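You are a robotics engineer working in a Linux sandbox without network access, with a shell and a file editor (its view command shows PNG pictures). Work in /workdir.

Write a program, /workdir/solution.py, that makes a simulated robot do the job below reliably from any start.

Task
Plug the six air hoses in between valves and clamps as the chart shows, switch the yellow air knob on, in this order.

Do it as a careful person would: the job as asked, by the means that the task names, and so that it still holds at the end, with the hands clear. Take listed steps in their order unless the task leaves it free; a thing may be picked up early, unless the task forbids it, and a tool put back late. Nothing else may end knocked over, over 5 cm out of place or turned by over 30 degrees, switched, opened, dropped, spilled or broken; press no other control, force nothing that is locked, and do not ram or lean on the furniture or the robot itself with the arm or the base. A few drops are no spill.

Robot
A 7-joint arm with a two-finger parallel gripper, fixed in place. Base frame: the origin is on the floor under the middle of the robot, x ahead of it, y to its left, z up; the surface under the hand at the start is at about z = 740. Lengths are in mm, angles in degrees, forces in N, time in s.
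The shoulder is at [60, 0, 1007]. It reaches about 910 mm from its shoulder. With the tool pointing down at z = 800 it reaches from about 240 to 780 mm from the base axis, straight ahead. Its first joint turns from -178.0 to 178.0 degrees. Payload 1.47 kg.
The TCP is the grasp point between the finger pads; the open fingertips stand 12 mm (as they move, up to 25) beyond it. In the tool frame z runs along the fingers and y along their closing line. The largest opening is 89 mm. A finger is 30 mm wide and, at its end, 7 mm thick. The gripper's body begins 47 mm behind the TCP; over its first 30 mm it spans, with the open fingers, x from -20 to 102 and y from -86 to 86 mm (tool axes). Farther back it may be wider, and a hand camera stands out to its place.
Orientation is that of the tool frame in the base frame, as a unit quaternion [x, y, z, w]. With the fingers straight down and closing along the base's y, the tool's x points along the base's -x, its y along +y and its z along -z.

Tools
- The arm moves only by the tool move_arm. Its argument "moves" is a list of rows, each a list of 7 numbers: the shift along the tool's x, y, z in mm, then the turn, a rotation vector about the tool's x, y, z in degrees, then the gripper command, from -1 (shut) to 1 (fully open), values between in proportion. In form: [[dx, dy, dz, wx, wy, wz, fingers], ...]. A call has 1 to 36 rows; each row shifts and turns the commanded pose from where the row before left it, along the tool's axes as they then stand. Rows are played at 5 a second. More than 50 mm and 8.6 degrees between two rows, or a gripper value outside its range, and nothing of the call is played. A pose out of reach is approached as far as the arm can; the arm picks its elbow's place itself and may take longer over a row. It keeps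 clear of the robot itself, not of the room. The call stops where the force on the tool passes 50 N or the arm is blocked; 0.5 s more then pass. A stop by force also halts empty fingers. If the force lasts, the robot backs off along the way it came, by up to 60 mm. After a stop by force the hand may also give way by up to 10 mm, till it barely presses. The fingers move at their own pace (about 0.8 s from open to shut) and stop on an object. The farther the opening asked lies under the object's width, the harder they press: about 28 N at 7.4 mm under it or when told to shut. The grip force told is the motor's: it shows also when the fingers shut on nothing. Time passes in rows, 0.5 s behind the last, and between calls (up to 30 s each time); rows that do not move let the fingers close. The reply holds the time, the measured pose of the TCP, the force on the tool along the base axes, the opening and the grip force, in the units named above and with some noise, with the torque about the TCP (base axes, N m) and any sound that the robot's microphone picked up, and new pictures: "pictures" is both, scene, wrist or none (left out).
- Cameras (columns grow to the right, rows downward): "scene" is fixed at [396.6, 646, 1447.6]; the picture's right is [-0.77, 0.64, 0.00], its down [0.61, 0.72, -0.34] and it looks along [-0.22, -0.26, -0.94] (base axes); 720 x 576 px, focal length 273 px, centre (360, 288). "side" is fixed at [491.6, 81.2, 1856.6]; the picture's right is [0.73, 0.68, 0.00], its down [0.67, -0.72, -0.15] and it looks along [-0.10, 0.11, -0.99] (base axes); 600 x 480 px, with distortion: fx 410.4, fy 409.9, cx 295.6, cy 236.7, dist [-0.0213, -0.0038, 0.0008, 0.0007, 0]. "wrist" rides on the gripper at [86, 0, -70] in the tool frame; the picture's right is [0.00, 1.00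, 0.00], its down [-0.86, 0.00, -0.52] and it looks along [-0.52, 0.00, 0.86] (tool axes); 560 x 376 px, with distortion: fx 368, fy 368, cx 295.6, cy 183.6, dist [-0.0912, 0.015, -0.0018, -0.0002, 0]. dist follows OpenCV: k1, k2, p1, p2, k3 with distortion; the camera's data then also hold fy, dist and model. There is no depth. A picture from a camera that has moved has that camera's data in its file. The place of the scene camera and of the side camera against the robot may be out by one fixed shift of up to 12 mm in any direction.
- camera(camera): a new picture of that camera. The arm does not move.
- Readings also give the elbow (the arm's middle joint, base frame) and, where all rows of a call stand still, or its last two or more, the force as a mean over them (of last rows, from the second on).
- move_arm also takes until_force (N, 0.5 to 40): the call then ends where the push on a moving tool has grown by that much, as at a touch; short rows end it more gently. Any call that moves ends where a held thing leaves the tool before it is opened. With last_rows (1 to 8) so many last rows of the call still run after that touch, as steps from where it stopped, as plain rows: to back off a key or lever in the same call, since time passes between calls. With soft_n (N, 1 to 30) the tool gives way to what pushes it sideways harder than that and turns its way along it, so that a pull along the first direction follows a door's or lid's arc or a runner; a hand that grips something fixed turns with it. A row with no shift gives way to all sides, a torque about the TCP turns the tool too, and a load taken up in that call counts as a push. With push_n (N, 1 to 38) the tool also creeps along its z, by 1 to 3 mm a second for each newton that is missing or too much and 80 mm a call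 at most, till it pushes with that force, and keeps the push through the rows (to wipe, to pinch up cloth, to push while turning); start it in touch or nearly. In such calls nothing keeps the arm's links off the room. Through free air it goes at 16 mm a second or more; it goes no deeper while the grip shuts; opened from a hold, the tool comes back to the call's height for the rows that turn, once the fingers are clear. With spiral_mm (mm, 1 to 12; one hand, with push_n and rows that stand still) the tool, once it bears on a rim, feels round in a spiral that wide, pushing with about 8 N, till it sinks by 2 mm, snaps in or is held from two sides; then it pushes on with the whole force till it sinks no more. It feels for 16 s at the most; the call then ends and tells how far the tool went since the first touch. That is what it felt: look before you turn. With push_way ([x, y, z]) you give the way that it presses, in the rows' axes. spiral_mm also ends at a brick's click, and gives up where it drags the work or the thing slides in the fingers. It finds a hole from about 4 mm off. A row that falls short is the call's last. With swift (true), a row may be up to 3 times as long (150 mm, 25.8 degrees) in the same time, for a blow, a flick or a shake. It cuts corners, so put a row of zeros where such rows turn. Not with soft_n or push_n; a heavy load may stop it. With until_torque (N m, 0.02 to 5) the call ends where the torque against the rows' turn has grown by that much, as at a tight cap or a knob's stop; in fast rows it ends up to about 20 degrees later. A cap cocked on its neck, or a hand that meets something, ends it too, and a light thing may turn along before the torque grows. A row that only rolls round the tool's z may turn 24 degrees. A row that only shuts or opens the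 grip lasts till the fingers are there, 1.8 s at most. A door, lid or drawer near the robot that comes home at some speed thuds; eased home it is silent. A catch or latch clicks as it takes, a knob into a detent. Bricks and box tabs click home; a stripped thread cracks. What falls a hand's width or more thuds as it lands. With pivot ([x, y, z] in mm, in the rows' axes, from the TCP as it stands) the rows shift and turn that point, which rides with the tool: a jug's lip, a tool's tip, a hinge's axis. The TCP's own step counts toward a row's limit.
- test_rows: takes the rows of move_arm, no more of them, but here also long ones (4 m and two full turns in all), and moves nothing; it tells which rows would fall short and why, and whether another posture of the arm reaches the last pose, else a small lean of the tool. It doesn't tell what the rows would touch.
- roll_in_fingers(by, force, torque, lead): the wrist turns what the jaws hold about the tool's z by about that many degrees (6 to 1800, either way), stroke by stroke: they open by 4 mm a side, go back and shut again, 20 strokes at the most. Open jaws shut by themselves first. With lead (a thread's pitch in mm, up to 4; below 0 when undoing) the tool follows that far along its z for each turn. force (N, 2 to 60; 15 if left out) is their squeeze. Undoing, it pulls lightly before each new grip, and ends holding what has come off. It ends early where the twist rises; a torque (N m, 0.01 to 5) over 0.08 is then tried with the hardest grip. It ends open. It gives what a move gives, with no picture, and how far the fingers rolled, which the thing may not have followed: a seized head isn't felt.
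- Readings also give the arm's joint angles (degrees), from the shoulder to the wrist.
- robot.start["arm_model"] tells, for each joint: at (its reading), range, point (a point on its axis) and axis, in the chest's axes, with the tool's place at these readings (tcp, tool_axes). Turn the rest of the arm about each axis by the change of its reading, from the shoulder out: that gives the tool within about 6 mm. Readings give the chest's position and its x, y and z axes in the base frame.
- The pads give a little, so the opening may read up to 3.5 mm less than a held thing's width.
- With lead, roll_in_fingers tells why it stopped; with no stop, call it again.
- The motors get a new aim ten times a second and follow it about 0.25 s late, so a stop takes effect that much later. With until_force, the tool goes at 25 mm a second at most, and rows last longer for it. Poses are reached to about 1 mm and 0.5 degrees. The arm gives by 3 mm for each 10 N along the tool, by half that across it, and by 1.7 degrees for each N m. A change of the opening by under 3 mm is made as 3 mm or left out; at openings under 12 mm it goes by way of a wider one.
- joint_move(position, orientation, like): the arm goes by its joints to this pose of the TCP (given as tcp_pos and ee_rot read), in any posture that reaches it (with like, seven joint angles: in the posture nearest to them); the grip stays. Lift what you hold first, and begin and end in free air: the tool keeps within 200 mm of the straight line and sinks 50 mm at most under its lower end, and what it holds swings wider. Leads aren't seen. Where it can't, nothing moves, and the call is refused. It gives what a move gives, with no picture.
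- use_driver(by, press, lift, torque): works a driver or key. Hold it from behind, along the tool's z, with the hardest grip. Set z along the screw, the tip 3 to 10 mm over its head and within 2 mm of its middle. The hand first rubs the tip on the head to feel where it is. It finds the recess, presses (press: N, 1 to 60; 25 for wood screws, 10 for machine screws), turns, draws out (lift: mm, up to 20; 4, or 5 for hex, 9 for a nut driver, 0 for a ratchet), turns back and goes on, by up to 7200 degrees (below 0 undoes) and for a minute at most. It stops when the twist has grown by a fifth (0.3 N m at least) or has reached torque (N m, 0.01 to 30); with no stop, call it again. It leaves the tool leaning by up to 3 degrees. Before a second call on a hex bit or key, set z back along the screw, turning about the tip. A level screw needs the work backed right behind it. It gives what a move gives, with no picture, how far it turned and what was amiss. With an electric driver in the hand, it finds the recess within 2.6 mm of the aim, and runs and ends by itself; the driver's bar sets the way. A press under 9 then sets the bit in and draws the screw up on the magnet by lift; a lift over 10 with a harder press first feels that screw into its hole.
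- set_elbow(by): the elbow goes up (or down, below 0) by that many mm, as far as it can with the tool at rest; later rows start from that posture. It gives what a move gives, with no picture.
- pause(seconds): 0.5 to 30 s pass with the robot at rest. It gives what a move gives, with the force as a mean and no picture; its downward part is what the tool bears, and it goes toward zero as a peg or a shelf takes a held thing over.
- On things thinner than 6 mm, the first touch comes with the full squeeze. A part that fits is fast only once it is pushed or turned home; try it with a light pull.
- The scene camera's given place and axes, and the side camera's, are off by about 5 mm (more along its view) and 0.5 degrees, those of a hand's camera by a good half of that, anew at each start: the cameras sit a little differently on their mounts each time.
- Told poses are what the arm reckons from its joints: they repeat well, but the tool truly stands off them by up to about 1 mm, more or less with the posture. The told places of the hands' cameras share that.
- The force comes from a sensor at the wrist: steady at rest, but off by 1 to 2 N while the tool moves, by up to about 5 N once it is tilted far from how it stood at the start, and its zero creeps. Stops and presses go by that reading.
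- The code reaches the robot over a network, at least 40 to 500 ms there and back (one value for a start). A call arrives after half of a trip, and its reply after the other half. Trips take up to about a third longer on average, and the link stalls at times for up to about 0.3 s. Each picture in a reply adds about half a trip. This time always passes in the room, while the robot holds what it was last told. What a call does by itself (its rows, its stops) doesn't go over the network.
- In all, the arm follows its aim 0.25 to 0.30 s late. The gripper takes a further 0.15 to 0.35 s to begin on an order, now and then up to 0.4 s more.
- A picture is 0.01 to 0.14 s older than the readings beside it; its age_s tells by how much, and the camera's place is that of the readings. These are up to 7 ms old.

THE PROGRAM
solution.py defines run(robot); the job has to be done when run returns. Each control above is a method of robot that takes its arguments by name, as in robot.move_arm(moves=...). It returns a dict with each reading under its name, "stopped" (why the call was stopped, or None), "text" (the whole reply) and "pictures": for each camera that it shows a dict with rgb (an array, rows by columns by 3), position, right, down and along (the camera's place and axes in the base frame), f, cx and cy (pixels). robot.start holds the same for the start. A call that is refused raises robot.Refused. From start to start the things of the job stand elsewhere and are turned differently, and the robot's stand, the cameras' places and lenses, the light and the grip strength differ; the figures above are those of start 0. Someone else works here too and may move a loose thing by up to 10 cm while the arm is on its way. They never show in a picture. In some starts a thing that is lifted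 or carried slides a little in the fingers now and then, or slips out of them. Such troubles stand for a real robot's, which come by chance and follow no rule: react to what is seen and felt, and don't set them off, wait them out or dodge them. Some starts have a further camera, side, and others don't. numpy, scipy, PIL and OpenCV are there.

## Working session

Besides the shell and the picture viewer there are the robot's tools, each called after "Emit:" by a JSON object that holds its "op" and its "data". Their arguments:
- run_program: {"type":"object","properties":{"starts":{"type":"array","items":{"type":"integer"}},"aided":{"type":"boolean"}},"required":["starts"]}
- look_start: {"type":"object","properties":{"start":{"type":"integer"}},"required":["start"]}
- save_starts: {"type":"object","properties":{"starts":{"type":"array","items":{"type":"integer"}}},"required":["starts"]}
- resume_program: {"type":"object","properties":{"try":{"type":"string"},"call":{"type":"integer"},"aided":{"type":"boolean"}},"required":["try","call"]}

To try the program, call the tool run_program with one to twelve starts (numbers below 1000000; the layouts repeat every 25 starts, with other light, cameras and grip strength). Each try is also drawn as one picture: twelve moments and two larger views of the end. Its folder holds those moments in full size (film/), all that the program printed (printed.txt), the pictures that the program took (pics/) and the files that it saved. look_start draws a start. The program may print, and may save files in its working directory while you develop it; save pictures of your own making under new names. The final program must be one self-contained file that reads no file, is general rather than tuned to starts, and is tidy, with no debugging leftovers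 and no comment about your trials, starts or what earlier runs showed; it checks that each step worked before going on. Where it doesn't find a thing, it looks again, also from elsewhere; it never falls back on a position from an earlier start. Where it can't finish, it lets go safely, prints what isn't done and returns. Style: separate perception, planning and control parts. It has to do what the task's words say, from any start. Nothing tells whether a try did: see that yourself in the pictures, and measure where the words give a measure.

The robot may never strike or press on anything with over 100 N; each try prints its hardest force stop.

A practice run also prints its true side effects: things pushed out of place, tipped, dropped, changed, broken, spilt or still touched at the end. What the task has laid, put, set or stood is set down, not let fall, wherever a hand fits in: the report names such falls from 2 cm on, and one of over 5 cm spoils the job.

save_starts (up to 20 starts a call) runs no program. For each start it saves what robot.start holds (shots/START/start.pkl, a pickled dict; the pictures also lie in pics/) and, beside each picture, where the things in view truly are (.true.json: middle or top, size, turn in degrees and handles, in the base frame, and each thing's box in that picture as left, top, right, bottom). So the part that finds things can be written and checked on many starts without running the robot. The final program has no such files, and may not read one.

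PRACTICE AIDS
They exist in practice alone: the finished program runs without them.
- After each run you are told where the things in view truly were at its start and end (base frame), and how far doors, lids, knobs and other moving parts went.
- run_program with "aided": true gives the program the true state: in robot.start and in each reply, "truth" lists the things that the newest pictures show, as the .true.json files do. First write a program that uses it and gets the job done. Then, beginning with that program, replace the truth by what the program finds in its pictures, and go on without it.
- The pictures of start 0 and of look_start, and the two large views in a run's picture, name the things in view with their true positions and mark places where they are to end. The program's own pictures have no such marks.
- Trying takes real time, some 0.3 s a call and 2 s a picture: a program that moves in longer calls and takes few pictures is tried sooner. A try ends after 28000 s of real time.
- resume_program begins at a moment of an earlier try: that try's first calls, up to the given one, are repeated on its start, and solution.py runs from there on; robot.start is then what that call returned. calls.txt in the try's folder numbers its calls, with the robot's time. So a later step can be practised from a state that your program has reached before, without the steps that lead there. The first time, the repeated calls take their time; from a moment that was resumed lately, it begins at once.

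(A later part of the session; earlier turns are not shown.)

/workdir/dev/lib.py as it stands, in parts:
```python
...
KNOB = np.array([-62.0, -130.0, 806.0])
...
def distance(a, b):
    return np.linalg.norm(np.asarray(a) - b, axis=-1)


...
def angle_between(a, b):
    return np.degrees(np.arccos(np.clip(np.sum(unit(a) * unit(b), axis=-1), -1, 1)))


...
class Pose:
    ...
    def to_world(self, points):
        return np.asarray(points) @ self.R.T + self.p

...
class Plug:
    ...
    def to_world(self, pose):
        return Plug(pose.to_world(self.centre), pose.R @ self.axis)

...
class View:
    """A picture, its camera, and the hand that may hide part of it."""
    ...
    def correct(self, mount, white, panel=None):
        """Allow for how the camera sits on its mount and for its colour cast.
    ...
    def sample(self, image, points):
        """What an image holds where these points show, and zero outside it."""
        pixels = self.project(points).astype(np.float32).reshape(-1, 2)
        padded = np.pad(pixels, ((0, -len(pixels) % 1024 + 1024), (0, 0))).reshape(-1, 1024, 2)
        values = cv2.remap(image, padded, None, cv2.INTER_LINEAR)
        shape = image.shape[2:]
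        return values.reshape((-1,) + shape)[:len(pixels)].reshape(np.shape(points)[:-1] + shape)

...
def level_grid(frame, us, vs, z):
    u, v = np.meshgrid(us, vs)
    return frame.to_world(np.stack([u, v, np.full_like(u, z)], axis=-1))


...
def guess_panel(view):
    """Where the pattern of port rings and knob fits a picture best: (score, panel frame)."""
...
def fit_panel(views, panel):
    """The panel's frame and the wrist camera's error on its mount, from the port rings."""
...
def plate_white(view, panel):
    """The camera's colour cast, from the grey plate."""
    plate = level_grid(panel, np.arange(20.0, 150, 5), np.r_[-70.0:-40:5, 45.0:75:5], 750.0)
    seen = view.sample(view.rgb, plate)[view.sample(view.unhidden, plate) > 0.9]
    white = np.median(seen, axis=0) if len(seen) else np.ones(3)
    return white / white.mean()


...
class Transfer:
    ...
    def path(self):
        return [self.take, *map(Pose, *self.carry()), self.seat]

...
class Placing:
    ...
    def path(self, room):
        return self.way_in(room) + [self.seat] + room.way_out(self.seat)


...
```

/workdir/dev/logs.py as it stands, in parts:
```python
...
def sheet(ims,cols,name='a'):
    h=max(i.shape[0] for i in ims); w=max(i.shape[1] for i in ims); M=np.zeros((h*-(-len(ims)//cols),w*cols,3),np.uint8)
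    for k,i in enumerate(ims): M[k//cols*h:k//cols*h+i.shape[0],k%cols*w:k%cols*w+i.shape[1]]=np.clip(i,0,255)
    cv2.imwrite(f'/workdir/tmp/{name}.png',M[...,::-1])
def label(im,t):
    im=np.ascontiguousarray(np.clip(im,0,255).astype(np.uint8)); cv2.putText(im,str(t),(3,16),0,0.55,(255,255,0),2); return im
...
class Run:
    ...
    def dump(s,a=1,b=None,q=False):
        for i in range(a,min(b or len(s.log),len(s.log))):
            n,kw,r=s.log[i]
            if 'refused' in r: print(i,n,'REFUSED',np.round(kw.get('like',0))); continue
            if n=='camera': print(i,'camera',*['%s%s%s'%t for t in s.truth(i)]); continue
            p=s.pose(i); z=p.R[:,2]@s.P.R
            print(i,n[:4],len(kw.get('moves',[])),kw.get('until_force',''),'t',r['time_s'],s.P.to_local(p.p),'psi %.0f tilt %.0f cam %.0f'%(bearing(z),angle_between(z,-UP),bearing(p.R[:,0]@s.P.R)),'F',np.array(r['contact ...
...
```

Emit:
{"op": "run_program", "data": {"starts": [201,203,204,205,207,208,209,210,212,214,218,221]}}

```text
start 201: the program ran to its end; ended at 1411 s after 652 calls; force stops 0; side effects: none; picture: runs/045_start201/film.png
truly, at the start (base frame, mm): blue air hose middle [55.0, 512.0, 744.0]; blue hose plug middle [91.0, 402.0, 748.0], turned -93.0 degrees; blue hose plug middle [136.0, 429.0, 748.0], turned -14.0 degrees; blue air hose middle [145.0, 606.0, 744.0]; blue hose plug middle [173.0, 494.0, 748.0], turned -98.0 degrees; blue hose plug middle [219.0, 517.0, 748.0], turned -19.0 degrees; blue air hose middle [217.0, 671.0, 744.0]; blue hose plug middle [254.0, 561.0, 748.0], turned -93.0 degrees; blue hose plug middle [298.0, 588.0, 748.0], turned -14.0 degrees; red air hose middle [625.0, 5.0, 744.0]; red hose plug middle [513.0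, 27.0, 748.0], turned 29.0 degrees; red hose plug middle [532.0, 75.0, 748.0], turned -44.0 degrees; red air hose middle [680.0, 84.0, 744.0]; red hose plug middle [575.0, 136.0, 748.0], turned -13.0 degrees; red hose plug middle [610.0, 175.0, 748.0], turned -90.0 degrees; red air hose middle [767.0, 155.0, 744.0]
truly, at the end (base frame, mm): blue air hose middle [383.0, 374.0, 906.0]; blue hose plug middle [344.0, 341.0, 799.0], turned -148.0 degrees; blue hose plug middle [424.0, 354.0, 798.0], turned 69.0 degrees; blue air hose middle [456.0, 283.0, 907.0]; blue hose plug middle [503.0, 274.0, 797.0], turned 31.0 degrees; blue hose plug middle [412.0, 273.0, 799.0], turned -36.0 degrees; blue air hose middle [386.0, 374.0, 902.0]; blue hose plug middle [345.0, 433.0, 797.0], turned -89.0 degrees; blue hose plug middle [378.0, 308.0, 800.0], turned -51.0 degrees; red air hose middle [360.0, 383.0, 895.0]; red hose plug middle [352.0, 281.0, 799.0], turned -47.0 degrees; red hose plug middle [394.0, 482.0, 797.0], turned -64.0 degrees; red air hose middle [413.0, 348.0, 899.0]; red hose plug middle [318.0, 315.0, 799.0], turned -106.0 degrees; red hose plug middle [474.0, 403.0, 797.0], turned 96.0 degrees; red air hose middle [466.0, 285.0, 903.0]
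Setback at the red hose 3-C: the loose plug stands where it cannot be taken
Done: six hoses are plugged in and the air is on.

start 203: the program ran to its end; ended at 1356 s after 588 calls; force stops 0; side effects: none; picture: runs/045_start203/film.png
truly, at the start (base frame, mm): blue air hose middle [157.0, 427.0, 744.0]; blue hose plug middle [196.0, 319.0, 748.0], turned -92.0 degrees; blue hose plug middle [240.0, 347.0, 748.0], turned -13.0 degrees; blue air hose middle [239.0, 529.0, 744.0]; blue hose plug middle [275.0, 419.0, 748.0], turned -94.0 degrees; blue hose plug middle [319.0, 445.0, 748.0], turned -15.0 degrees; blue air hose middle [277.0, 620.0, 744.0]; blue hose plug middle [328.0, 516.0, 748.0], turned -86.0 degrees; blue hose plug middle [368.0, 549.0, 748.0], turned -7.0 degrees; red air hose middle [651.0, -67.0, 744.0]; red hose plug middle [555.0, -2.0, 748.0], turned -1.0 degrees; red hose plug middle [593.0, 33.0, 748.0], turned -88.0 degrees; red air hose middle [721.0, -23.0, 749.0]; red hose plug middle [645.0, 53.0, 750.0], turned -167.0 degrees; red hose plug middle [688.0, 83.0, 749.0], turned -160.0 degrees; red air hose middle [736.0, 51.0, 747.0]
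truly, at the end (base frame, mm): blue air hose middle [443.0, 311.0, 906.0]; blue hose plug middle [416.0, 362.0, 797.0], turned -73.0 degrees; blue hose plug middle [449.0, 237.0, 799.0], turned 54.0 degrees; blue air hose middle [465.0, 294.0, 906.0]; blue hose plug middle [415.0, 271.0, 800.0], turned -148.0 degrees; blue hose plug middle [495.0, 283.0, 797.0], turned 131.0 degrees; blue air hose middle [538.0, 216.0, 904.0]; blue hose plug middle [574.0, 204.0, 798.0], turned 45.0 degrees; blue hose plug middle [483.0, 203.0, 800.0], turned 11.0 degrees; red air hose middle [484.0, 276.0, 897.0]; red hose plug middle [388.0, 244.0, 799.0], turned -90.0 degrees; red hose plug middle [545.0, 332.0, 797.0], turned 128.0 degrees; red air hose middle [542.0, 212.0, 890.0]; red hose plug middle [623.0, 253.0, 797.0], turned 143.0 degrees; red hose plug middle [457.0, 176.0, 799.0], turned 121.0 degrees; red air hose middle [439.0, 311.0, 898.0]
Done: six hoses are plugged in and the air is on.

start 204: the program ran to its end; ended at 1555 s after 712 calls; force stops 0; side effects: none; picture: runs/045_start204/film.png
truly, at the start (base frame, mm): blue air hose middle [153.0, 482.0, 744.0]; blue hose plug middle [228.0, 393.0, 748.0], turned -85.0 degrees; blue hose plug middle [258.0, 434.0, 748.0], turned 29.0 degrees; blue air hose middle [243.0, 510.0, 744.0]; blue hose plug middle [330.0, 432.0, 748.0], turned -66.0 degrees; blue hose plug middle [354.0, 479.0, 748.0], turned 19.0 degrees; blue air hose middle [267.0, 591.0, 744.0]; blue hose plug middle [370.0, 538.0, 748.0], turned -37.0 degrees; blue hose plug middle [382.0, 588.0, 748.0], turned 26.0 degrees; red air hose middle [658.0, -44.0, 746.0]; red hose plug middle [559.0, 20.0,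 748.0], turned -122.0 degrees; red hose plug middle [600.0, 55.0, 749.0], turned -155.0 degrees; red air hose middle [725.0, -21.0, 746.0]; red hose plug middle [680.0, 86.0, 748.0], turned -10.0 degrees; red hose plug middle [730.0, 95.0, 748.0], turned -1.0 degrees; red air hose middle [815.0, 119.0, 744.0]
truly, at the end (base frame, mm): blue air hose middle [574.0, 251.0, 903.0]; blue hose plug middle [609.0, 239.0, 797.0], turned 35.0 degrees; blue hose plug middle [519.0, 238.0, 799.0], turned 13.0 degrees; blue air hose middle [512.0, 331.0, 902.0]; blue hose plug middle [530.0, 318.0, 797.0], turned -80.0 degrees; blue hose plug middle [451.0, 306.0, 799.0], turned 74.0 degrees; blue air hose middle [495.0, 337.0, 899.0]; blue hose plug middle [451.0, 397.0, 798.0], turned -72.0 degrees; blue hose plug middle [484.0, 272.0, 799.0], turned -44.0 degrees; red air hose middle [574.0, 249.0, 889.0]; red hose plug middle [492.0, 212.0, 799.0], turned -61.0 degrees; red hose plug middle [659.0, 288.0, 797.0], turned -53.0 degrees; red air hose middle [476.0, 349.0, 895.0]; red hose plug middle [458.0, 246.0, 799.0], turned -50.0 degrees; red hose plug middle [501.0, 447.0, 797.0], turned -79.0 degrees; red air hose middle [507.0, 324.0, 899.0]
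Setback at the red hose 2-A: the fingers came down on something
Setback at the red hose 2-A: the hose is not where it was seen
Setback at the red hose 2-A: the arm was stopped: stopped in row 4: the held thing left the tool; the commanded pose is now the measured one
Setback at the red hose 3-C: the arm was stopped: stopped in row 5: the held thing left the tool; the commanded pose is now the measured one
Done: six hoses are plugged in and the air is on.

start 205: the program ran to its end; ended at 1345 s after 588 calls; force stops 0; side effects: none; picture: runs/045_start205/film.png
truly, at the start (base frame, mm): blue air hose middle [52.0, 543.0, 744.0]; blue hose plug middle [139.0, 467.0, 748.0], turned -63.0 degrees; blue hose plug middle [164.0, 512.0, 748.0], turned 16.0 degrees; blue air hose middle [150.0, 652.0, 744.0]; blue hose plug middle [214.0, 555.0, 748.0], turned -79.0 degrees; blue hose plug middle [250.0, 592.0, 748.0], turned 0.0 degrees; blue air hose middle [243.0, 724.0, 744.0]; blue hose plug middle [283.0, 615.0, 748.0], turned -92.0 degrees; blue hose plug middle [326.0, 643.0, 748.0], turned -13.0 degrees; red air hose middle [527.0, 3.0, 744.0]; red hose plug middle [477.0, 108.0, 748.0], turned -137.0 degrees; red hose plug middle [528.0, 119.0, 748.0], turned -147.0 degrees; red air hose middle [693.0, 146.0, 744.0]; red hose plug middle [588.0, 196.0, 748.0], turned 8.0 degrees; red hose plug middle [620.0, 236.0, 748.0], turned -79.0 degrees; red air hose middle [755.0, 262.0, 744.0]
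truly, at the end (base frame, mm): blue air hose middle [401.0, 425.0, 905.0]; blue hose plug middle [345.0, 412.0, 799.0], turned -159.0 degrees; blue hose plug middle [424.0, 424.0, 797.0], turned 135.0 degrees; blue air hose middle [393.0, 444.0, 892.0]; blue hose plug middle [378.0, 378.0, 800.0], turned 95.0 degrees; blue hose plug middle [345.0, 503.0, 797.0], turned 26.0 degrees; blue air hose middle [470.0, 363.0, 902.0]; blue hose plug middle [503.0, 345.0, 797.0], turned 33.0 degrees; blue hose plug middle [412.0, 344.0, 799.0], turned -17.0 degrees; red air hose middle [398.0, 422.0, 891.0]; red hose plug middle [473.0, 473.0, 798.0], turned 141.0 degrees; red hose plug middle [318.0, 386.0, 799.0], turned 139.0 degrees; red air hose middle [365.0, 458.0, 894.0]; red hose plug middle [352.0, 352.0, 800.0], turned -45.0 degrees; red hose plug middle [394.0, 553.0, 797.0], turned -74.0 degrees; red air hose middle [469.0, 357.0, 896.0]
Done: six hoses are plugged in and the air is on.

start 207: the program ran to its end; ended at 1461 s after 688 calls; force stops 0; side effects: none; picture: runs/045_start207/film.png
truly, at the start (base frame, mm): blue air hose middle [143.0, 580.0, 744.0]; blue hose plug middle [162.0, 466.0, 748.0], turned -67.0 degrees; blue hose plug middle [210.0, 486.0, 748.0], turned -15.0 degrees; blue air hose middle [183.0, 659.0, 745.0]; blue hose plug middle [250.0, 571.0, 748.0], turned 140.0 degrees; blue hose plug middle [274.0, 602.0, 749.0], turned 169.0 degrees; blue air hose middle [306.0, 736.0, 744.0]; blue hose plug middle [333.0, 623.0, 748.0], turned -98.0 degrees; blue hose plug middle [379.0, 646.0, 748.0], turned -19.0 degrees; red air hose middle [597.0, -20.0, 744.0]; red hose plug middle [527.0, 73.0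, 748.0], turned -20.0 degrees; red hose plug middle [575.0, 94.0, 748.0], turned -107.0 degrees; red air hose middle [635.0, 86.0, 744.0]; red hose plug middle [541.0, 154.0, 748.0], turned -3.0 degrees; red hose plug middle [581.0, 188.0, 748.0], turned -90.0 degrees; red air hose middle [742.0, 186.0, 744.0]
truly, at the end (base frame, mm): blue air hose middle [421.0, 400.0, 900.0]; blue hose plug middle [460.0, 389.0, 798.0], turned 137.0 degrees; blue hose plug middle [380.0, 377.0, 799.0], turned 65.0 degrees; blue air hose middle [501.0, 328.0, 902.0]; blue hose plug middle [448.0, 309.0, 799.0], turned 137.0 degrees; blue hose plug middle [539.0, 310.0, 797.0], turned -148.0 degrees; blue air hose middle [406.0, 411.0, 896.0]; blue hose plug middle [413.0, 343.0, 799.0], turned 59.0 degrees; blue hose plug middle [381.0, 468.0, 797.0], turned 19.0 degrees; red air hose middle [448.0, 384.0, 898.0]; red hose plug middle [353.0, 350.0, 799.0], turned -98.0 degrees; red hose plug middle [509.0, 438.0, 797.0], turned 123.0 degrees; red air hose middle [399.0, 418.0, 894.0]; red hose plug middle [387.0, 317.0, 799.0], turned -51.0 degrees; red hose plug middle [430.0, 517.0, 797.0], turned -57.0 degrees; red air hose middle [502.0, 321.0, 894.0]
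Done: six hoses are plugged in and the air is on.

start 208: the program ran to its end; ended at 1319 s after 578 calls; force stops 0; side effects: none; picture: runs/045_start208/film.png
truly, at the start (base frame, mm): blue air hose middle [3.0, 573.0, 744.0]; blue hose plug middle [46.0, 466.0, 748.0], turned -90.0 degrees; blue hose plug middle [89.0, 495.0, 748.0], turned -11.0 degrees; blue air hose middle [114.0, 672.0, 746.0]; blue hose plug middle [105.0, 555.0, 748.0], turned 5.0 degrees; blue hose plug middle [157.0, 565.0, 749.0], turned 17.0 degrees; blue air hose middle [146.0, 687.0, 765.0]; blue hose plug middle [243.0, 633.0, 749.0], turned -121.0 degrees; blue hose plug middle [250.0, 652.0, 747.0], turned -112.0 degrees; red air hose middle [522.0, -29.0, 744.0]; red hose plug middle [432.0, 44.0, 748.0], turned -6.0 degrees; red hose plug middle [473.0, 76.0, 748.0], turned -93.0 degrees; red air hose middle [582.0, 98.0, 744.0]; red hose plug middle [515.0, 192.0, 748.0], turned -21.0 degrees; red hose plug middle [562.0, 212.0, 748.0], turned -108.0 degrees; red air hose middle [691.0, 188.0, 744.0]
truly, at the end (base frame, mm): blue air hose middle [358.0, 393.0, 910.0]; blue hose plug middle [309.0, 377.0, 800.0], turned -150.0 degrees; blue hose plug middle [389.0, 389.0, 797.0], turned 68.0 degrees; blue air hose middle [331.0, 406.0, 909.0]; blue hose plug middle [310.0, 468.0, 797.0], turned -51.0 degrees; blue hose plug middle [343.0, 343.0, 799.0], turned 64.0 degrees; blue air hose middle [431.0, 325.0, 902.0]; blue hose plug middle [468.0, 310.0, 798.0], turned 44.0 degrees; blue hose plug middle [377.0, 309.0, 799.0], turned 17.0 degrees; red air hose middle [325.0, 421.0, 898.0]; red hose plug middle [316.0, 317.0, 800.0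], turned -79.0 degrees; red hose plug middle [359.0, 517.0, 797.0], turned -107.0 degrees; red air hose middle [377.0, 378.0, 896.0]; red hose plug middle [282.0, 350.0, 799.0], turned -94.0 degrees; red hose plug middle [439.0, 438.0, 797.0], turned 127.0 degrees; red air hose middle [433.0, 321.0, 894.0]
Done: six hoses are plugged in and the air is on.

start 209: the program ran to its end; ended at 1446 s after 680 calls; force stops 0; side effects: none; picture: runs/045_start209/film.png
truly, at the start (base frame, mm): blue air hose middle [52.0, 514.0, 744.0]; blue hose plug middle [114.0, 416.0, 748.0], turned -79.0 degrees; blue hose plug middle [150.0, 453.0, 748.0], turned 0.0 degrees; blue air hose middle [153.0, 641.0, 744.0]; blue hose plug middle [182.0, 530.0, 748.0], turned -112.0 degrees; blue hose plug middle [228.0, 552.0, 748.0], turned -12.0 degrees; blue air hose middle [248.0, 665.0, 744.0]; blue hose plug middle [310.0, 566.0, 748.0], turned -52.0 degrees; blue hose plug middle [345.0, 604.0, 748.0], turned 4.0 degrees; red air hose middle [554.0, -2.0, 746.0]; red hose plug middle [447.0, 50.0, 748.0], turned -123.0 degrees; red hose plug middle [481.0, 80.0, 748.0], turned -107.0 degrees; red air hose middle [598.0, 58.0, 747.0]; red hose plug middle [524.0, 139.0, 749.0], turned 59.0 degrees; red hose plug middle [555.0, 170.0, 748.0], turned 19.0 degrees; red air hose middle [782.0, 188.0, 744.0]
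truly, at the end (base frame, mm): blue air hose middle [394.0, 358.0, 910.0]; blue hose plug middle [345.0, 342.0, 799.0], turned -148.0 degrees; blue hose plug middle [424.0, 354.0, 798.0], turned 67.0 degrees; blue air hose middle [364.0, 385.0, 902.0]; blue hose plug middle [345.0, 433.0, 797.0], turned -74.0 degrees; blue hose plug middle [378.0, 307.0, 799.0], turned 63.0 degrees; blue air hose middle [470.0, 292.0, 903.0]; blue hose plug middle [503.0, 275.0, 798.0], turned 28.0 degrees; blue hose plug middle [412.0, 274.0, 799.0], turned -28.0 degrees; red air hose middle [359.0, 384.0, 898.0]; red hose plug middle [351.0, 281.0, 800.0], turned -47.0 degrees; red hose plug middle [394.0, 482.0, 797.0], turned -80.0 degrees; red air hose middle [468.0, 286.0, 892.0]; red hose plug middle [386.0, 247.0, 800.0], turned -61.0 degrees; red hose plug middle [553.0, 324.0, 797.0], turned -39.0 degrees; red air hose middle [407.0, 350.0, 900.0]
Setback at the air knob: the knob did not turn all the way
Setback at the air knob: the knob did not turn all the way
Done: six hoses are plugged in and the air is on.

start 210: the program ran to its end; ended at 1303 s after 608 calls; force stops 0; side effects: none; picture: runs/045_start210/film.png
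truly, at the start (base frame, mm): blue air hose middle [162.0, 549.0, 744.0]; blue hose plug middle [186.0, 436.0, 748.0], turned -100.0 degrees; blue hose plug middle [233.0, 457.0, 748.0], turned -21.0 degrees; blue air hose middle [263.0, 626.0, 744.0]; blue hose plug middle [273.0, 510.0, 748.0], turned -106.0 degrees; blue hose plug middle [323.0, 527.0, 748.0], turned -27.0 degrees; blue air hose middle [328.0, 722.0, 744.0]; blue hose plug middle [337.0, 607.0, 748.0], turned -108.0 degrees; blue hose plug middle [386.0, 622.0, 748.0], turned -28.0 degrees; red air hose middle [646.0, 44.0, 744.0]; red hose plug middle [562.0, 125.0, 748.0], turned -11.0 degrees; red hose plug middle [606.0, 153.0, 748.0], turned -97.0 degrees; red air hose middle [750.0, 114.0, 744.0]; red hose plug middle [654.0, 179.0, 748.0], turned -1.0 degrees; red hose plug middle [692.0, 214.0, 748.0], turned -88.0 degrees; red air hose middle [813.0, 170.0, 744.0]
truly, at the end (base frame, mm): blue air hose middle [493.0, 393.0, 902.0]; blue hose plug middle [530.0, 389.0, 797.0], turned 125.0 degrees; blue hose plug middle [451.0, 377.0, 799.0], turned 72.0 degrees; blue air hose middle [478.0, 408.0, 898.0]; blue hose plug middle [484.0, 343.0, 799.0], turned 78.0 degrees; blue hose plug middle [451.0, 468.0, 797.0], turned 24.0 degrees; blue air hose middle [573.0, 321.0, 903.0]; blue hose plug middle [609.0, 310.0, 797.0], turned 38.0 degrees; blue hose plug middle [518.0, 309.0, 799.0], turned 16.0 degrees; red air hose middle [516.0, 387.0, 901.0]; red hose plug middle [424.0, 350.0, 799.0], turned -127.0 degrees; red hose plug middle [580.0, 438.0, 797.0], turned 118.0 degrees; red air hose middle [464.0, 417.0, 892.0]; red hose plug middle [458.0, 316.0, 799.0], turned -46.0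 degrees; red hose plug middle [500.0, 517.0, 797.0], turned -48.0 degrees; red air hose middle [574.0, 319.0, 886.0]
Done: six hoses are plugged in and the air is on.

start 212: the program ran to its end; ended at 1380 s after 615 calls; force stops 0; side effects: none; picture: runs/045_start212/film.png
truly, at the start (base frame, mm): blue air hose middle [71.0, 511.0, 745.0]; blue hose plug middle [115.0, 406.0, 748.0], turned -133.0 degrees; blue hose plug middle [153.0, 430.0, 748.0], turned -145.0 degrees; blue air hose middle [88.0, 552.0, 746.0]; blue hose plug middle [188.0, 505.0, 749.0], turned -176.0 degrees; blue hose plug middle [196.0, 519.0, 748.0], turned -76.0 degrees; blue air hose middle [189.0, 604.0, 744.0]; blue hose plug middle [288.0, 544.0, 748.0], turned -54.0 degrees; blue hose plug middle [305.0, 593.0, 748.0], turned 26.0 degrees; red air hose middle [513.0, -18.0, 744.0]; red hose plug middle [447.0, 77.0, 748.0], turned -23.0 degrees; red hose plug middle [495.0, 97.0, 748.0], turned -109.0 degrees; red air hose middle [679.0, 66.0, 744.0]; red hose plug middle [573.0, 114.0, 748.0], turned 9.0 degrees; red hose plug middle [604.0, 155.0, 748.0], turned -78.0 degrees; red air hose middle [787.0, 163.0, 744.0]
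truly, at the end (base frame, mm): blue air hose middle [359.0, 374.0, 908.0]; blue hose plug middle [345.0, 433.0, 797.0], turned -67.0 degrees; blue hose plug middle [378.0, 308.0, 800.0], turned 78.0 degrees; blue air hose middle [471.0, 291.0, 903.0]; blue hose plug middle [503.0, 274.0, 797.0], turned 31.0 degrees; blue hose plug middle [412.0, 274.0, 799.0], turned -25.0 degrees; blue air hose middle [391.0, 357.0, 910.0]; blue hose plug middle [345.0, 342.0, 799.0], turned -150.0 degrees; blue hose plug middle [424.0, 354.0, 797.0], turned 71.0 degrees; red air hose middle [410.0, 346.0, 899.0]; red hose plug middle [318.0, 315.0, 800.0], turned -109.0 degrees; red hose plug middle [474.0, 403.0, 797.0], turned 114.0 degrees; red air hose middle [356.0, 385.0, 894.0]; red hose plug middle [351.0, 281.0, 799.0], turned -58.0 degrees; red hose plug middle [394.0, 482.0, 797.0], turned -77.0 degrees; red air hose middle [468.0, 287.0, 890.0]
Done: six hoses are plugged in and the air is on.

start 214: the program ran to its end; ended at 1230 s after 574 calls; force stops 0; side effects: none; picture: runs/045_start214/film.png
truly, at the start (base frame, mm): blue air hose middle [216.0, 436.0, 744.0]; blue hose plug middle [279.0, 339.0, 748.0], turned -78.0 degrees; blue hose plug middle [315.0, 376.0, 748.0], turned -17.0 degrees; blue air hose middle [264.0, 495.0, 744.0]; blue hose plug middle [336.0, 403.0, 748.0], turned -50.0 degrees; blue hose plug middle [368.0, 444.0, 748.0], turned 5.0 degrees; blue air hose middle [321.0, 577.0, 744.0]; blue hose plug middle [415.0, 508.0, 748.0], turned -58.0 degrees; blue hose plug middle [435.0, 556.0, 748.0], turned 21.0 degrees; red air hose middle [671.0, -119.0, 744.0]; red hose plug middle [582.0, -45.0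, 748.0], turned -7.0 degrees; red hose plug middle [624.0, -13.0, 748.0], turned -93.0 degrees; red air hose middle [757.0, -61.0, 744.0]; red hose plug middle [682.0, 28.0, 748.0], turned -17.0 degrees; red hose plug middle [729.0, 51.0, 748.0], turned -104.0 degrees; red air hose middle [852.0, 59.0, 744.0]
truly, at the end (base frame, mm): blue air hose middle [527.0, 312.0, 900.0]; blue hose plug middle [487.0, 362.0, 797.0], turned -75.0 degrees; blue hose plug middle [520.0, 237.0, 800.0], turned -52.0 degrees; blue air hose middle [538.0, 298.0, 897.0]; blue hose plug middle [565.0, 283.0, 797.0], turned 142.0 degrees; blue hose plug middle [486.0, 271.0, 799.0], turned 69.0 degrees; blue air hose middle [617.0, 207.0, 893.0]; blue hose plug middle [645.0, 204.0, 797.0], turned 32.0 degrees; blue hose plug middle [554.0, 203.0, 800.0], turned 16.0 degrees; red air hose middle [512.0, 312.0, 895.0]; red hose plug middle [493.0, 211.0, 800.0], turned -46.0 degrees; red hose plug middle [536.0, 411.0, 797.0], turned -58.0 degrees; red air hose middle [538.0, 297.0, 899.0]; red hose plug middle [615.0, 332.0, 797.0], turned 177.0 degrees; red hose plug middle [459.0, 244.0, 799.0], turned 147.0 degrees; red air hose middle [617.0, 203.0, 890.0]
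Done: six hoses are plugged in and the air is on.

start 218: the program ran to its end; ended at 1277 s after 606 calls; force stops 0; side effects: none; picture: runs/045_start218/film.png
truly, at the start (base frame, mm): blue air hose middle [172.0, 430.0, 744.0]; blue hose plug middle [224.0, 330.0, 748.0], turned -69.0 degrees; blue hose plug middle [267.0, 359.0, 748.0], turned -15.0 degrees; blue air hose middle [229.0, 515.0, 744.0]; blue hose plug middle [289.0, 414.0, 748.0], turned -82.0 degrees; blue hose plug middle [324.0, 452.0, 748.0], turned 2.0 degrees; blue air hose middle [293.0, 592.0, 744.0]; blue hose plug middle [377.0, 513.0, 748.0], turned -65.0 degrees; blue hose plug middle [403.0, 557.0, 748.0], turned 14.0 degrees; red air hose middle [651.0, -46.0, 744.0]; red hose plug middle [539.0, -19.0, 748.0], turned 19.0 degrees; red hose plug middle [562.0, 28.0, 748.0], turned -67.0 degrees; red air hose middle [717.0, 22.0, 744.0]; red hose plug middle [613.0, 73.0, 748.0], turned 7.0 degrees; red hose plug middle [646.0, 113.0, 748.0], turned -80.0 degrees; red air hose middle [789.0, 67.0, 744.0]
truly, at the end (base frame, mm): blue air hose middle [540.0, 223.0, 901.0]; blue hose plug middle [574.0, 204.0, 797.0], turned 29.0 degrees; blue hose plug middle [483.0, 203.0, 799.0], turned -13.0 degrees; blue air hose middle [460.0, 283.0, 901.0]; blue hose plug middle [415.0, 271.0, 799.0], turned -147.0 degrees; blue hose plug middle [495.0, 283.0, 797.0], turned -47.0 degrees; blue air hose middle [446.0, 302.0, 906.0]; blue hose plug middle [416.0, 362.0, 798.0], turned -73.0 degrees; blue hose plug middle [449.0, 237.0, 799.0], turned -52.0 degrees; red air hose middle [540.0, 217.0, 894.0]; red hose plug middle [457.0, 176.0, 799.0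], turned -60.0 degrees; red hose plug middle [624.0, 253.0, 797.0], turned -16.0 degrees; red air hose middle [483.0, 277.0, 899.0]; red hose plug middle [389.0, 244.0, 799.0], turned -97.0 degrees; red hose plug middle [544.0, 332.0, 797.0], turned 123.0 degrees; red air hose middle [431.0, 311.0, 892.0]
Setback at the red hose 3-C: the arm was stopped: stopped in row 4: the held thing left the tool; the commanded pose is now the measured one
Done: six hoses are plugged in and the air is on.

start 221: the program ran to its end; ended at 1360 s after 577 calls; force stops 0; side effects: none; picture: runs/045_start221/film.png
truly, at the start (base frame, mm): blue air hose middle [113.0, 501.0, 744.0]; blue hose plug middle [207.0, 433.0, 748.0], turned -44.0 degrees; blue hose plug middle [228.0, 480.0, 748.0], turned 23.0 degrees; blue air hose middle [245.0, 655.0, 746.0]; blue hose plug middle [254.0, 544.0, 748.0], turned 12.0 degrees; blue hose plug middle [271.0, 545.0, 749.0], turned 16.0 degrees; blue air hose middle [275.0, 694.0, 745.0]; blue hose plug middle [349.0, 607.0, 748.0], turned -114.0 degrees; blue hose plug middle [373.0, 635.0, 748.0], turned -132.0 degrees; red air hose middle [654.0, -9.0, 744.0]; red hose plug middle [573.0, 74.0, 748.0], turned -13.0 degrees; red hose plug middle [617.0, 101.0, 748.0], turned -99.0 degrees; red air hose middle [780.0, 109.0, 745.0]; red hose plug middle [669.0, 145.0, 748.0], turned -117.0 degrees; red hose plug middle [692.0, 181.0, 748.0], turned -103.0 degrees; red air hose middle [807.0, 149.0, 746.0]
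truly, at the end (base frame, mm): blue air hose middle [490.0, 403.0, 900.0]; blue hose plug middle [530.0, 389.0, 797.0], turned 128.0 degrees; blue hose plug middle [451.0, 377.0, 799.0], turned 74.0 degrees; blue air hose middle [576.0, 326.0, 903.0]; blue hose plug middle [609.0, 310.0, 797.0], turned 28.0 degrees; blue hose plug middle [518.0, 309.0, 799.0], turned -21.0 degrees; blue air hose middle [476.0, 414.0, 896.0]; blue hose plug middle [484.0, 343.0, 799.0], turned 75.0 degrees; blue hose plug middle [451.0, 468.0, 797.0], turned 19.0 degrees; red air hose middle [500.0, 396.0, 887.0]; red hose plug middle [424.0, 350.0, 799.0], turned -89.0 degrees; red hose plug middle [580.0, 438.0, 797.0], turned -83.0 degrees; red air hose middle [473.0, 415.0, 894.0]; red hose plug middle [458.0, 316.0, 799.0], turned -44.0 degrees; red hose plug middle [500.0, 517.0, 797.0], turned -43.0 degrees; red air hose middle [574.0, 321.0, 893.0]
Done: six hoses are plugged in and the air is on.
```

```bash
cd /workdir/runs; ls 045_start209/film 045_start209/pics | tail -40; tail -75 045_start209/calls.txt | awk '{printf "%s %s %s | ", $1,$2,$4}'; cat 045_start209/printed.txt; cat $(ls 045_start209/pics/*.json | tail -1)
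```

```text
626_wrist.json
626_wrist.png
632_wrist.json
632_wrist.png
659_wrist.json
659_wrist.png
661_wrist.json
661_wrist.png
663_wrist.json
663_wrist.png
667_wrist.json
667_wrist.png
682_wrist.json
682_wrist.png
685_wrist.json
685_wrist.png
687_wrist.json
687_wrist.png
689_wrist.json
689_wrist.png
693_wrist.json
693_wrist.png
707_wrist.json
707_wrist.png
710_wrist.json
710_wrist.png
712_wrist.json
712_wrist.png
715_wrist.json
715_wrist.png
719_wrist.json
719_wrist.png
733_wrist.json
733_wrist.png
735_wrist.json
735_wrist.png
737_wrist.json
737_wrist.png
739_wrist.json
739_wrist.png
604 1260.8 camera | 605 1267.2 joint_move | 606 1268.7 joint_move | 607 1270.8 joint_move | 608 1270.8 camera | 609 1275.1 joint_move | 610 1277.4 joint_move | 611 1279.0 move_arm | 612 1287.2 move_arm | 613 1288.2 move_arm | 614 1290.3 move_arm | 615 1291.5 move_arm | 616 1299.3 move_arm | 617 1300.5 move_arm | 618 1309.5 move_arm | 619 1311.9 joint_move | 620 1314.0 joint_move | 621 1315.6 move_arm | 622 1315.6 camera | 623 1316.5 move_arm | 624 1319.7 joint_move | 625 1319.7 camera | 626 1322.9 joint_move | 627 1323.0 camera | 628 1327.3 joint_move | 629 1327.3 camera | 630 1334.8 joint_move | 631 1337.2 joint_move | 632 1338.2 joint_move | 633 1338.3 camera | 634 1341.7 joint_move | 635 1344.0 joint_move | 636 1345.6 move_arm | 637 1353.7 move_arm | 638 1354.7 move_arm | 639 1356.9 move_arm | 640 1358.1 move_arm | 641 1360.3 move_arm | 642 1361.7 move_arm | 643 1370.7 move_arm | 644 1373.0 joint_move | 645 1375.1 joint_move | 646 1376.7 move_arm | 647 1376.8 camera | 648 1377.6 move_arm | 649 1380.7 joint_move | 650 1380.8 camera | 651 1383.4 joint_move | 652 1383.5 camera | 653 1387.0 joint_move | 654 1387.0 camera | 655 1394.7 joint_move | 656 1397.1 joint_move | 657 1398.1 joint_move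 | 658 1398.2 camera | 659 1401.6 joint_move | 660 1403.9 joint_move | 661 1405.5 move_arm | 662 1413.7 move_arm | 663 1414.6 move_arm | 664 1416.8 move_arm | 665 1418.0 move_arm | 666 1420.1 move_arm | 667 1421.3 move_arm | 668 1430.4 move_arm | 669 1432.7 joint_move | 670 1434.8 joint_move | 671 1436.4 move_arm | 672 1436.4 camera | 673 1439.8 joint_move | 674 1439.9 camera | 675 1442.3 joint_move | 676 1442.4 camera | 677 1446.0 joint_move | 678 1446.0 camera | Setback at the air knob: the knob did not turn all the way
Setback at the air knob: the knob did not turn all the way
Done: six hoses are plugged in and the air is on.
{"position": [91.4, 196.1, 1097.3], "right": [-0.4181, 0.9084, 0.0003], "down": [0.5313, 0.2442, 0.8112], "along": [0.7369, 0.3393, -0.5848], "f": 368.0, "cx": 295.6, "cy": 183.6, "fy": 368.0, "dist": [-0.0912, 0.015, -0.0018, -0.0002, 0], "model": "radial", "age_s": 0.029}
```

```bash
cd /workdir/dev; cat > ends.py <<'E'
import sys,glob,cv2,numpy as np
ds=sorted(glob.glob('/workdir/runs/%s_*'%sys.argv[1]))
ims=[]
for d in ds:
    im=cv2.imread(d+'/film.png'); c=im[600:1000,660:1260].copy(); cv2.putText(c,d.split('start')[1],(3,20),0,0.7,(0,255,255),2); ims.append(c)
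for n,k in enumerate(range(0,len(ims),6)):
    part=ims[k:k+6]; part+=[np.zeros_like(ims[0])]*(6-len(part))
    cv2.imwrite('/workdir/tmp/end%d.png'%n,np.vstack([np.hstack(part[:3]),np.hstack(part[3:])]))
E
python3 ends.py 045
```

```text
(no output)
```

View /workdir/tmp/end0.png

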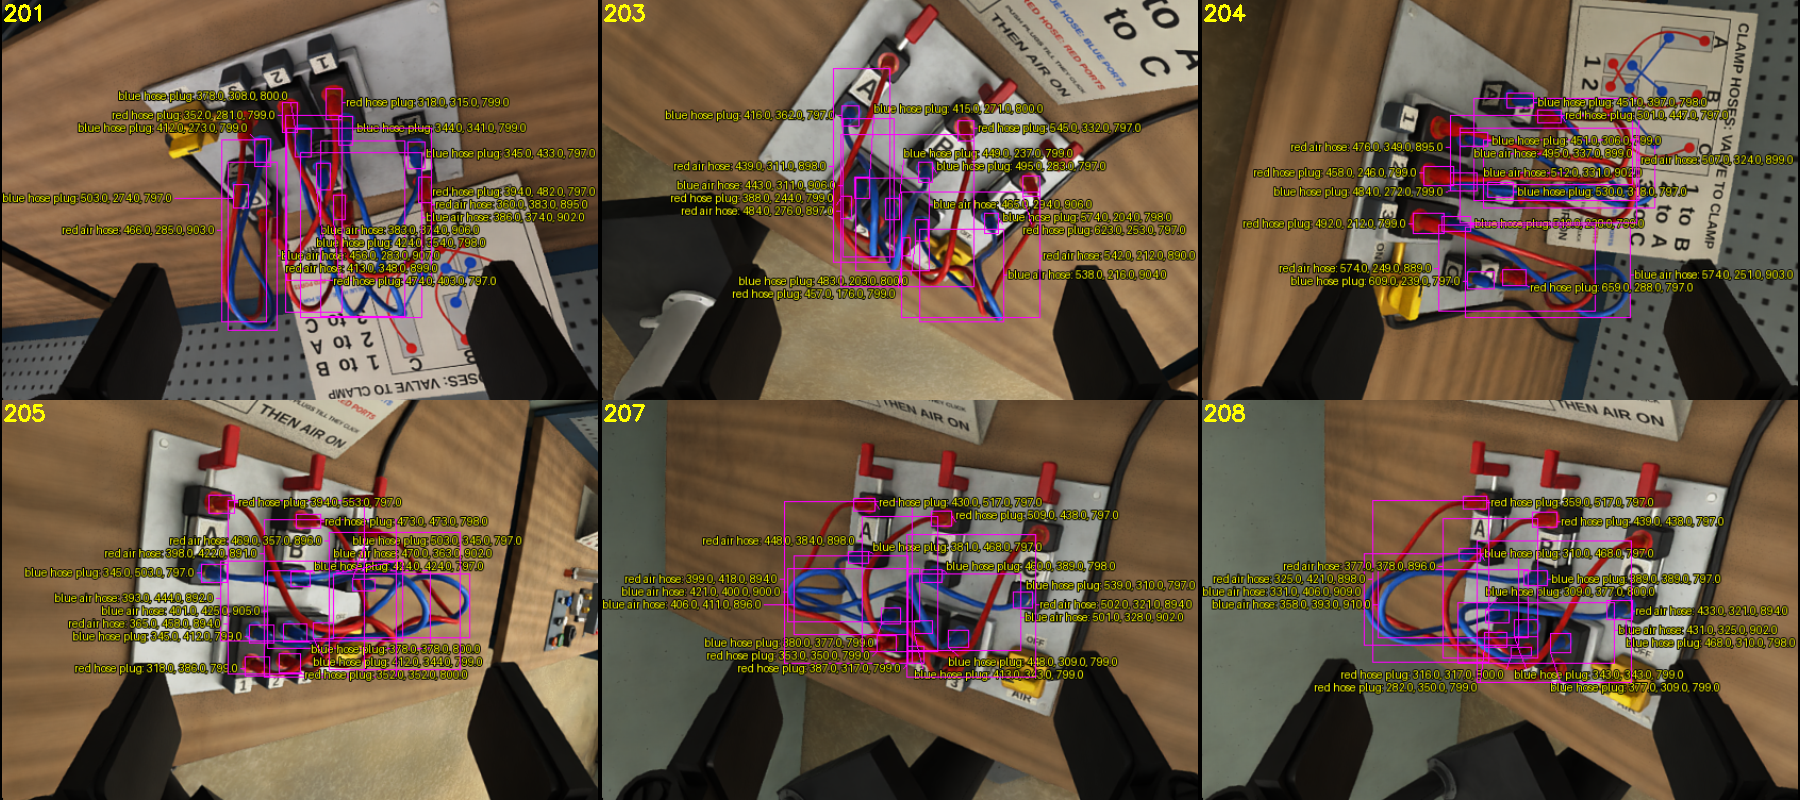

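```bash
cd /workdir/dev; cat > t59.py <<'E'
from logs import *
d='/workdir/runs/045_start209/pics/'
ims=[label(cv2.imread(d+'%d_wrist.png'%k)[...,::-1],k) for k in (667,682,693,707,719,733)]
sheet(ims,3)
E
python3 t59.py
```

```text
(no output)
```

View /workdir/tmp/a.png

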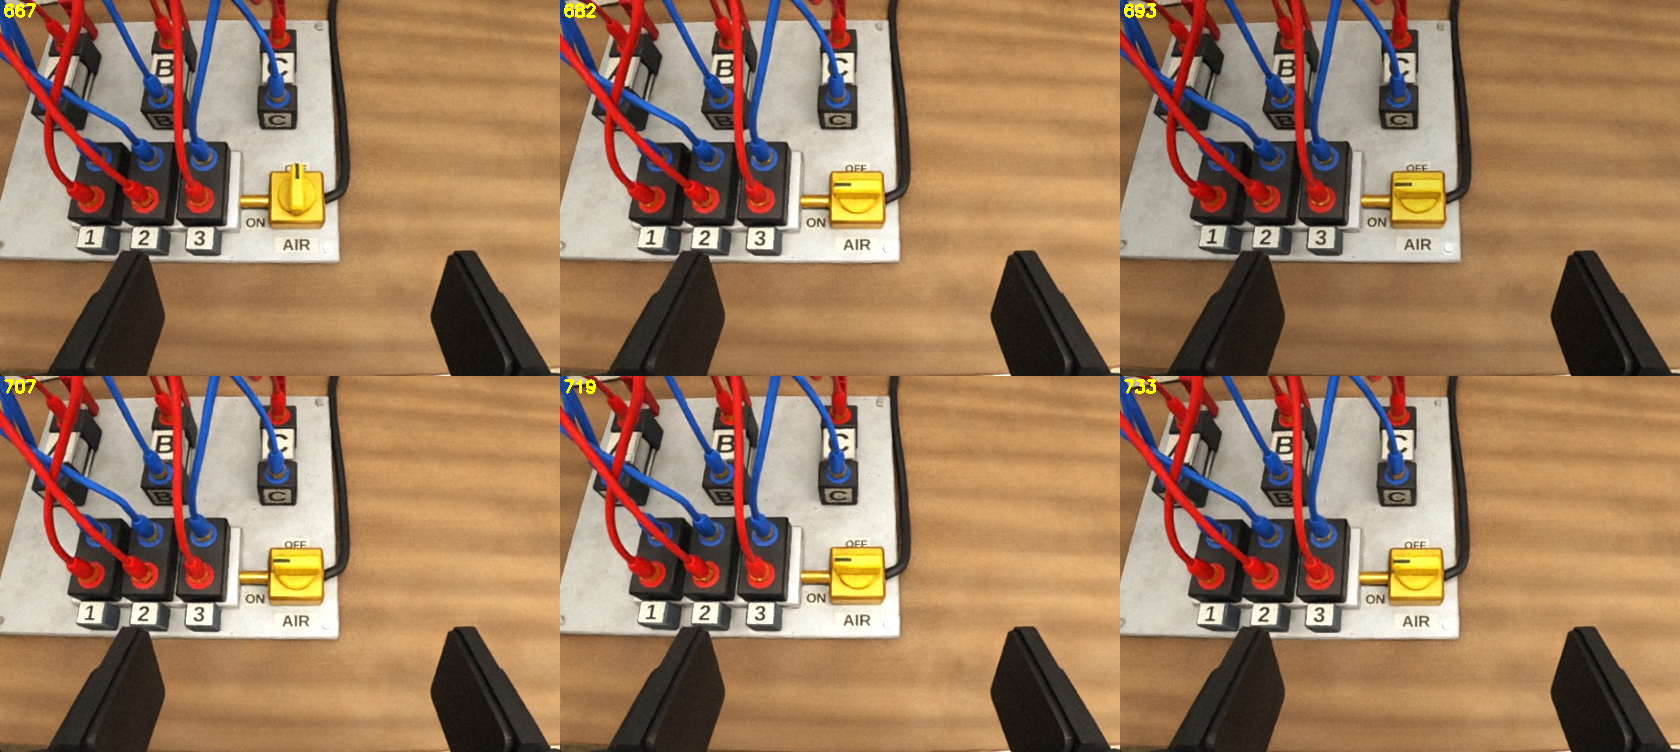

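```bash
cd /workdir/dev; cat > knobs.py <<'E'
from logs import *
import json,os
def load(f):
    p=json.load(open(f[:-4]+'.json')); p['rgb']=cv2.imread(f)[...,::-1]; return View(p)
def panel_of(d):
    fs=sorted(glob.glob(d+'/pics/*_wrist.png'),key=lambda f:int(f.split('/')[-1].split('_')[0]))
    fs=[f for f in fs if int(f.split('/')[-1].split('_')[0])>0]
    vs=[load(f) for f in fs[:3]]
    P=fit_panel(vs[:1],guess_panel(vs[0])[1])[0]; white=plate_white(vs[0],P)
    P,mount=fit_panel(vs,P); return P,mount,white,fs
def cases():
    if os.path.exists('knobs.pkl'): return pickle.load(open('knobs.pkl','rb'))
    out=[]
    for d in sorted(glob.glob('/workdir/runs/04[145]_*')):
        P,mount,white,fs=panel_of(d)
        for f in fs[-18:]:
            v=load(f); v.correct(mount,white,P); k=P.to_world(KNOB)
            if abs(distance(v.eye.p,k)-300)<25 and angle_between(k-v.eye.p,v.eye.R[:,2])<3:
                v.maps=None; out.append((d.split('start')[1]+':'+f.split('/')[-1][:3],v,P))
    pickle.dump(out,open('knobs.pkl','wb')); return out
if __name__=='__main__':
    ims=[]
    for name,v,P in cases():
        t=np.arange(-24,24,0.3); g=level_grid(P,KNOB[0]+t,KNOB[1]-t,KNOB[2])
        im=v.sample(v.rgb,g).copy(); cv2.line(im,(80,0),(80,160),(255,0,255),1); cv2.line(im,(0,80),(160,80),(255,0,255),1)
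        ims.append(label(im,name))
    print(len(ims)); sheet(ims,11)
E
python3 knobs.py
```

```text
75
```

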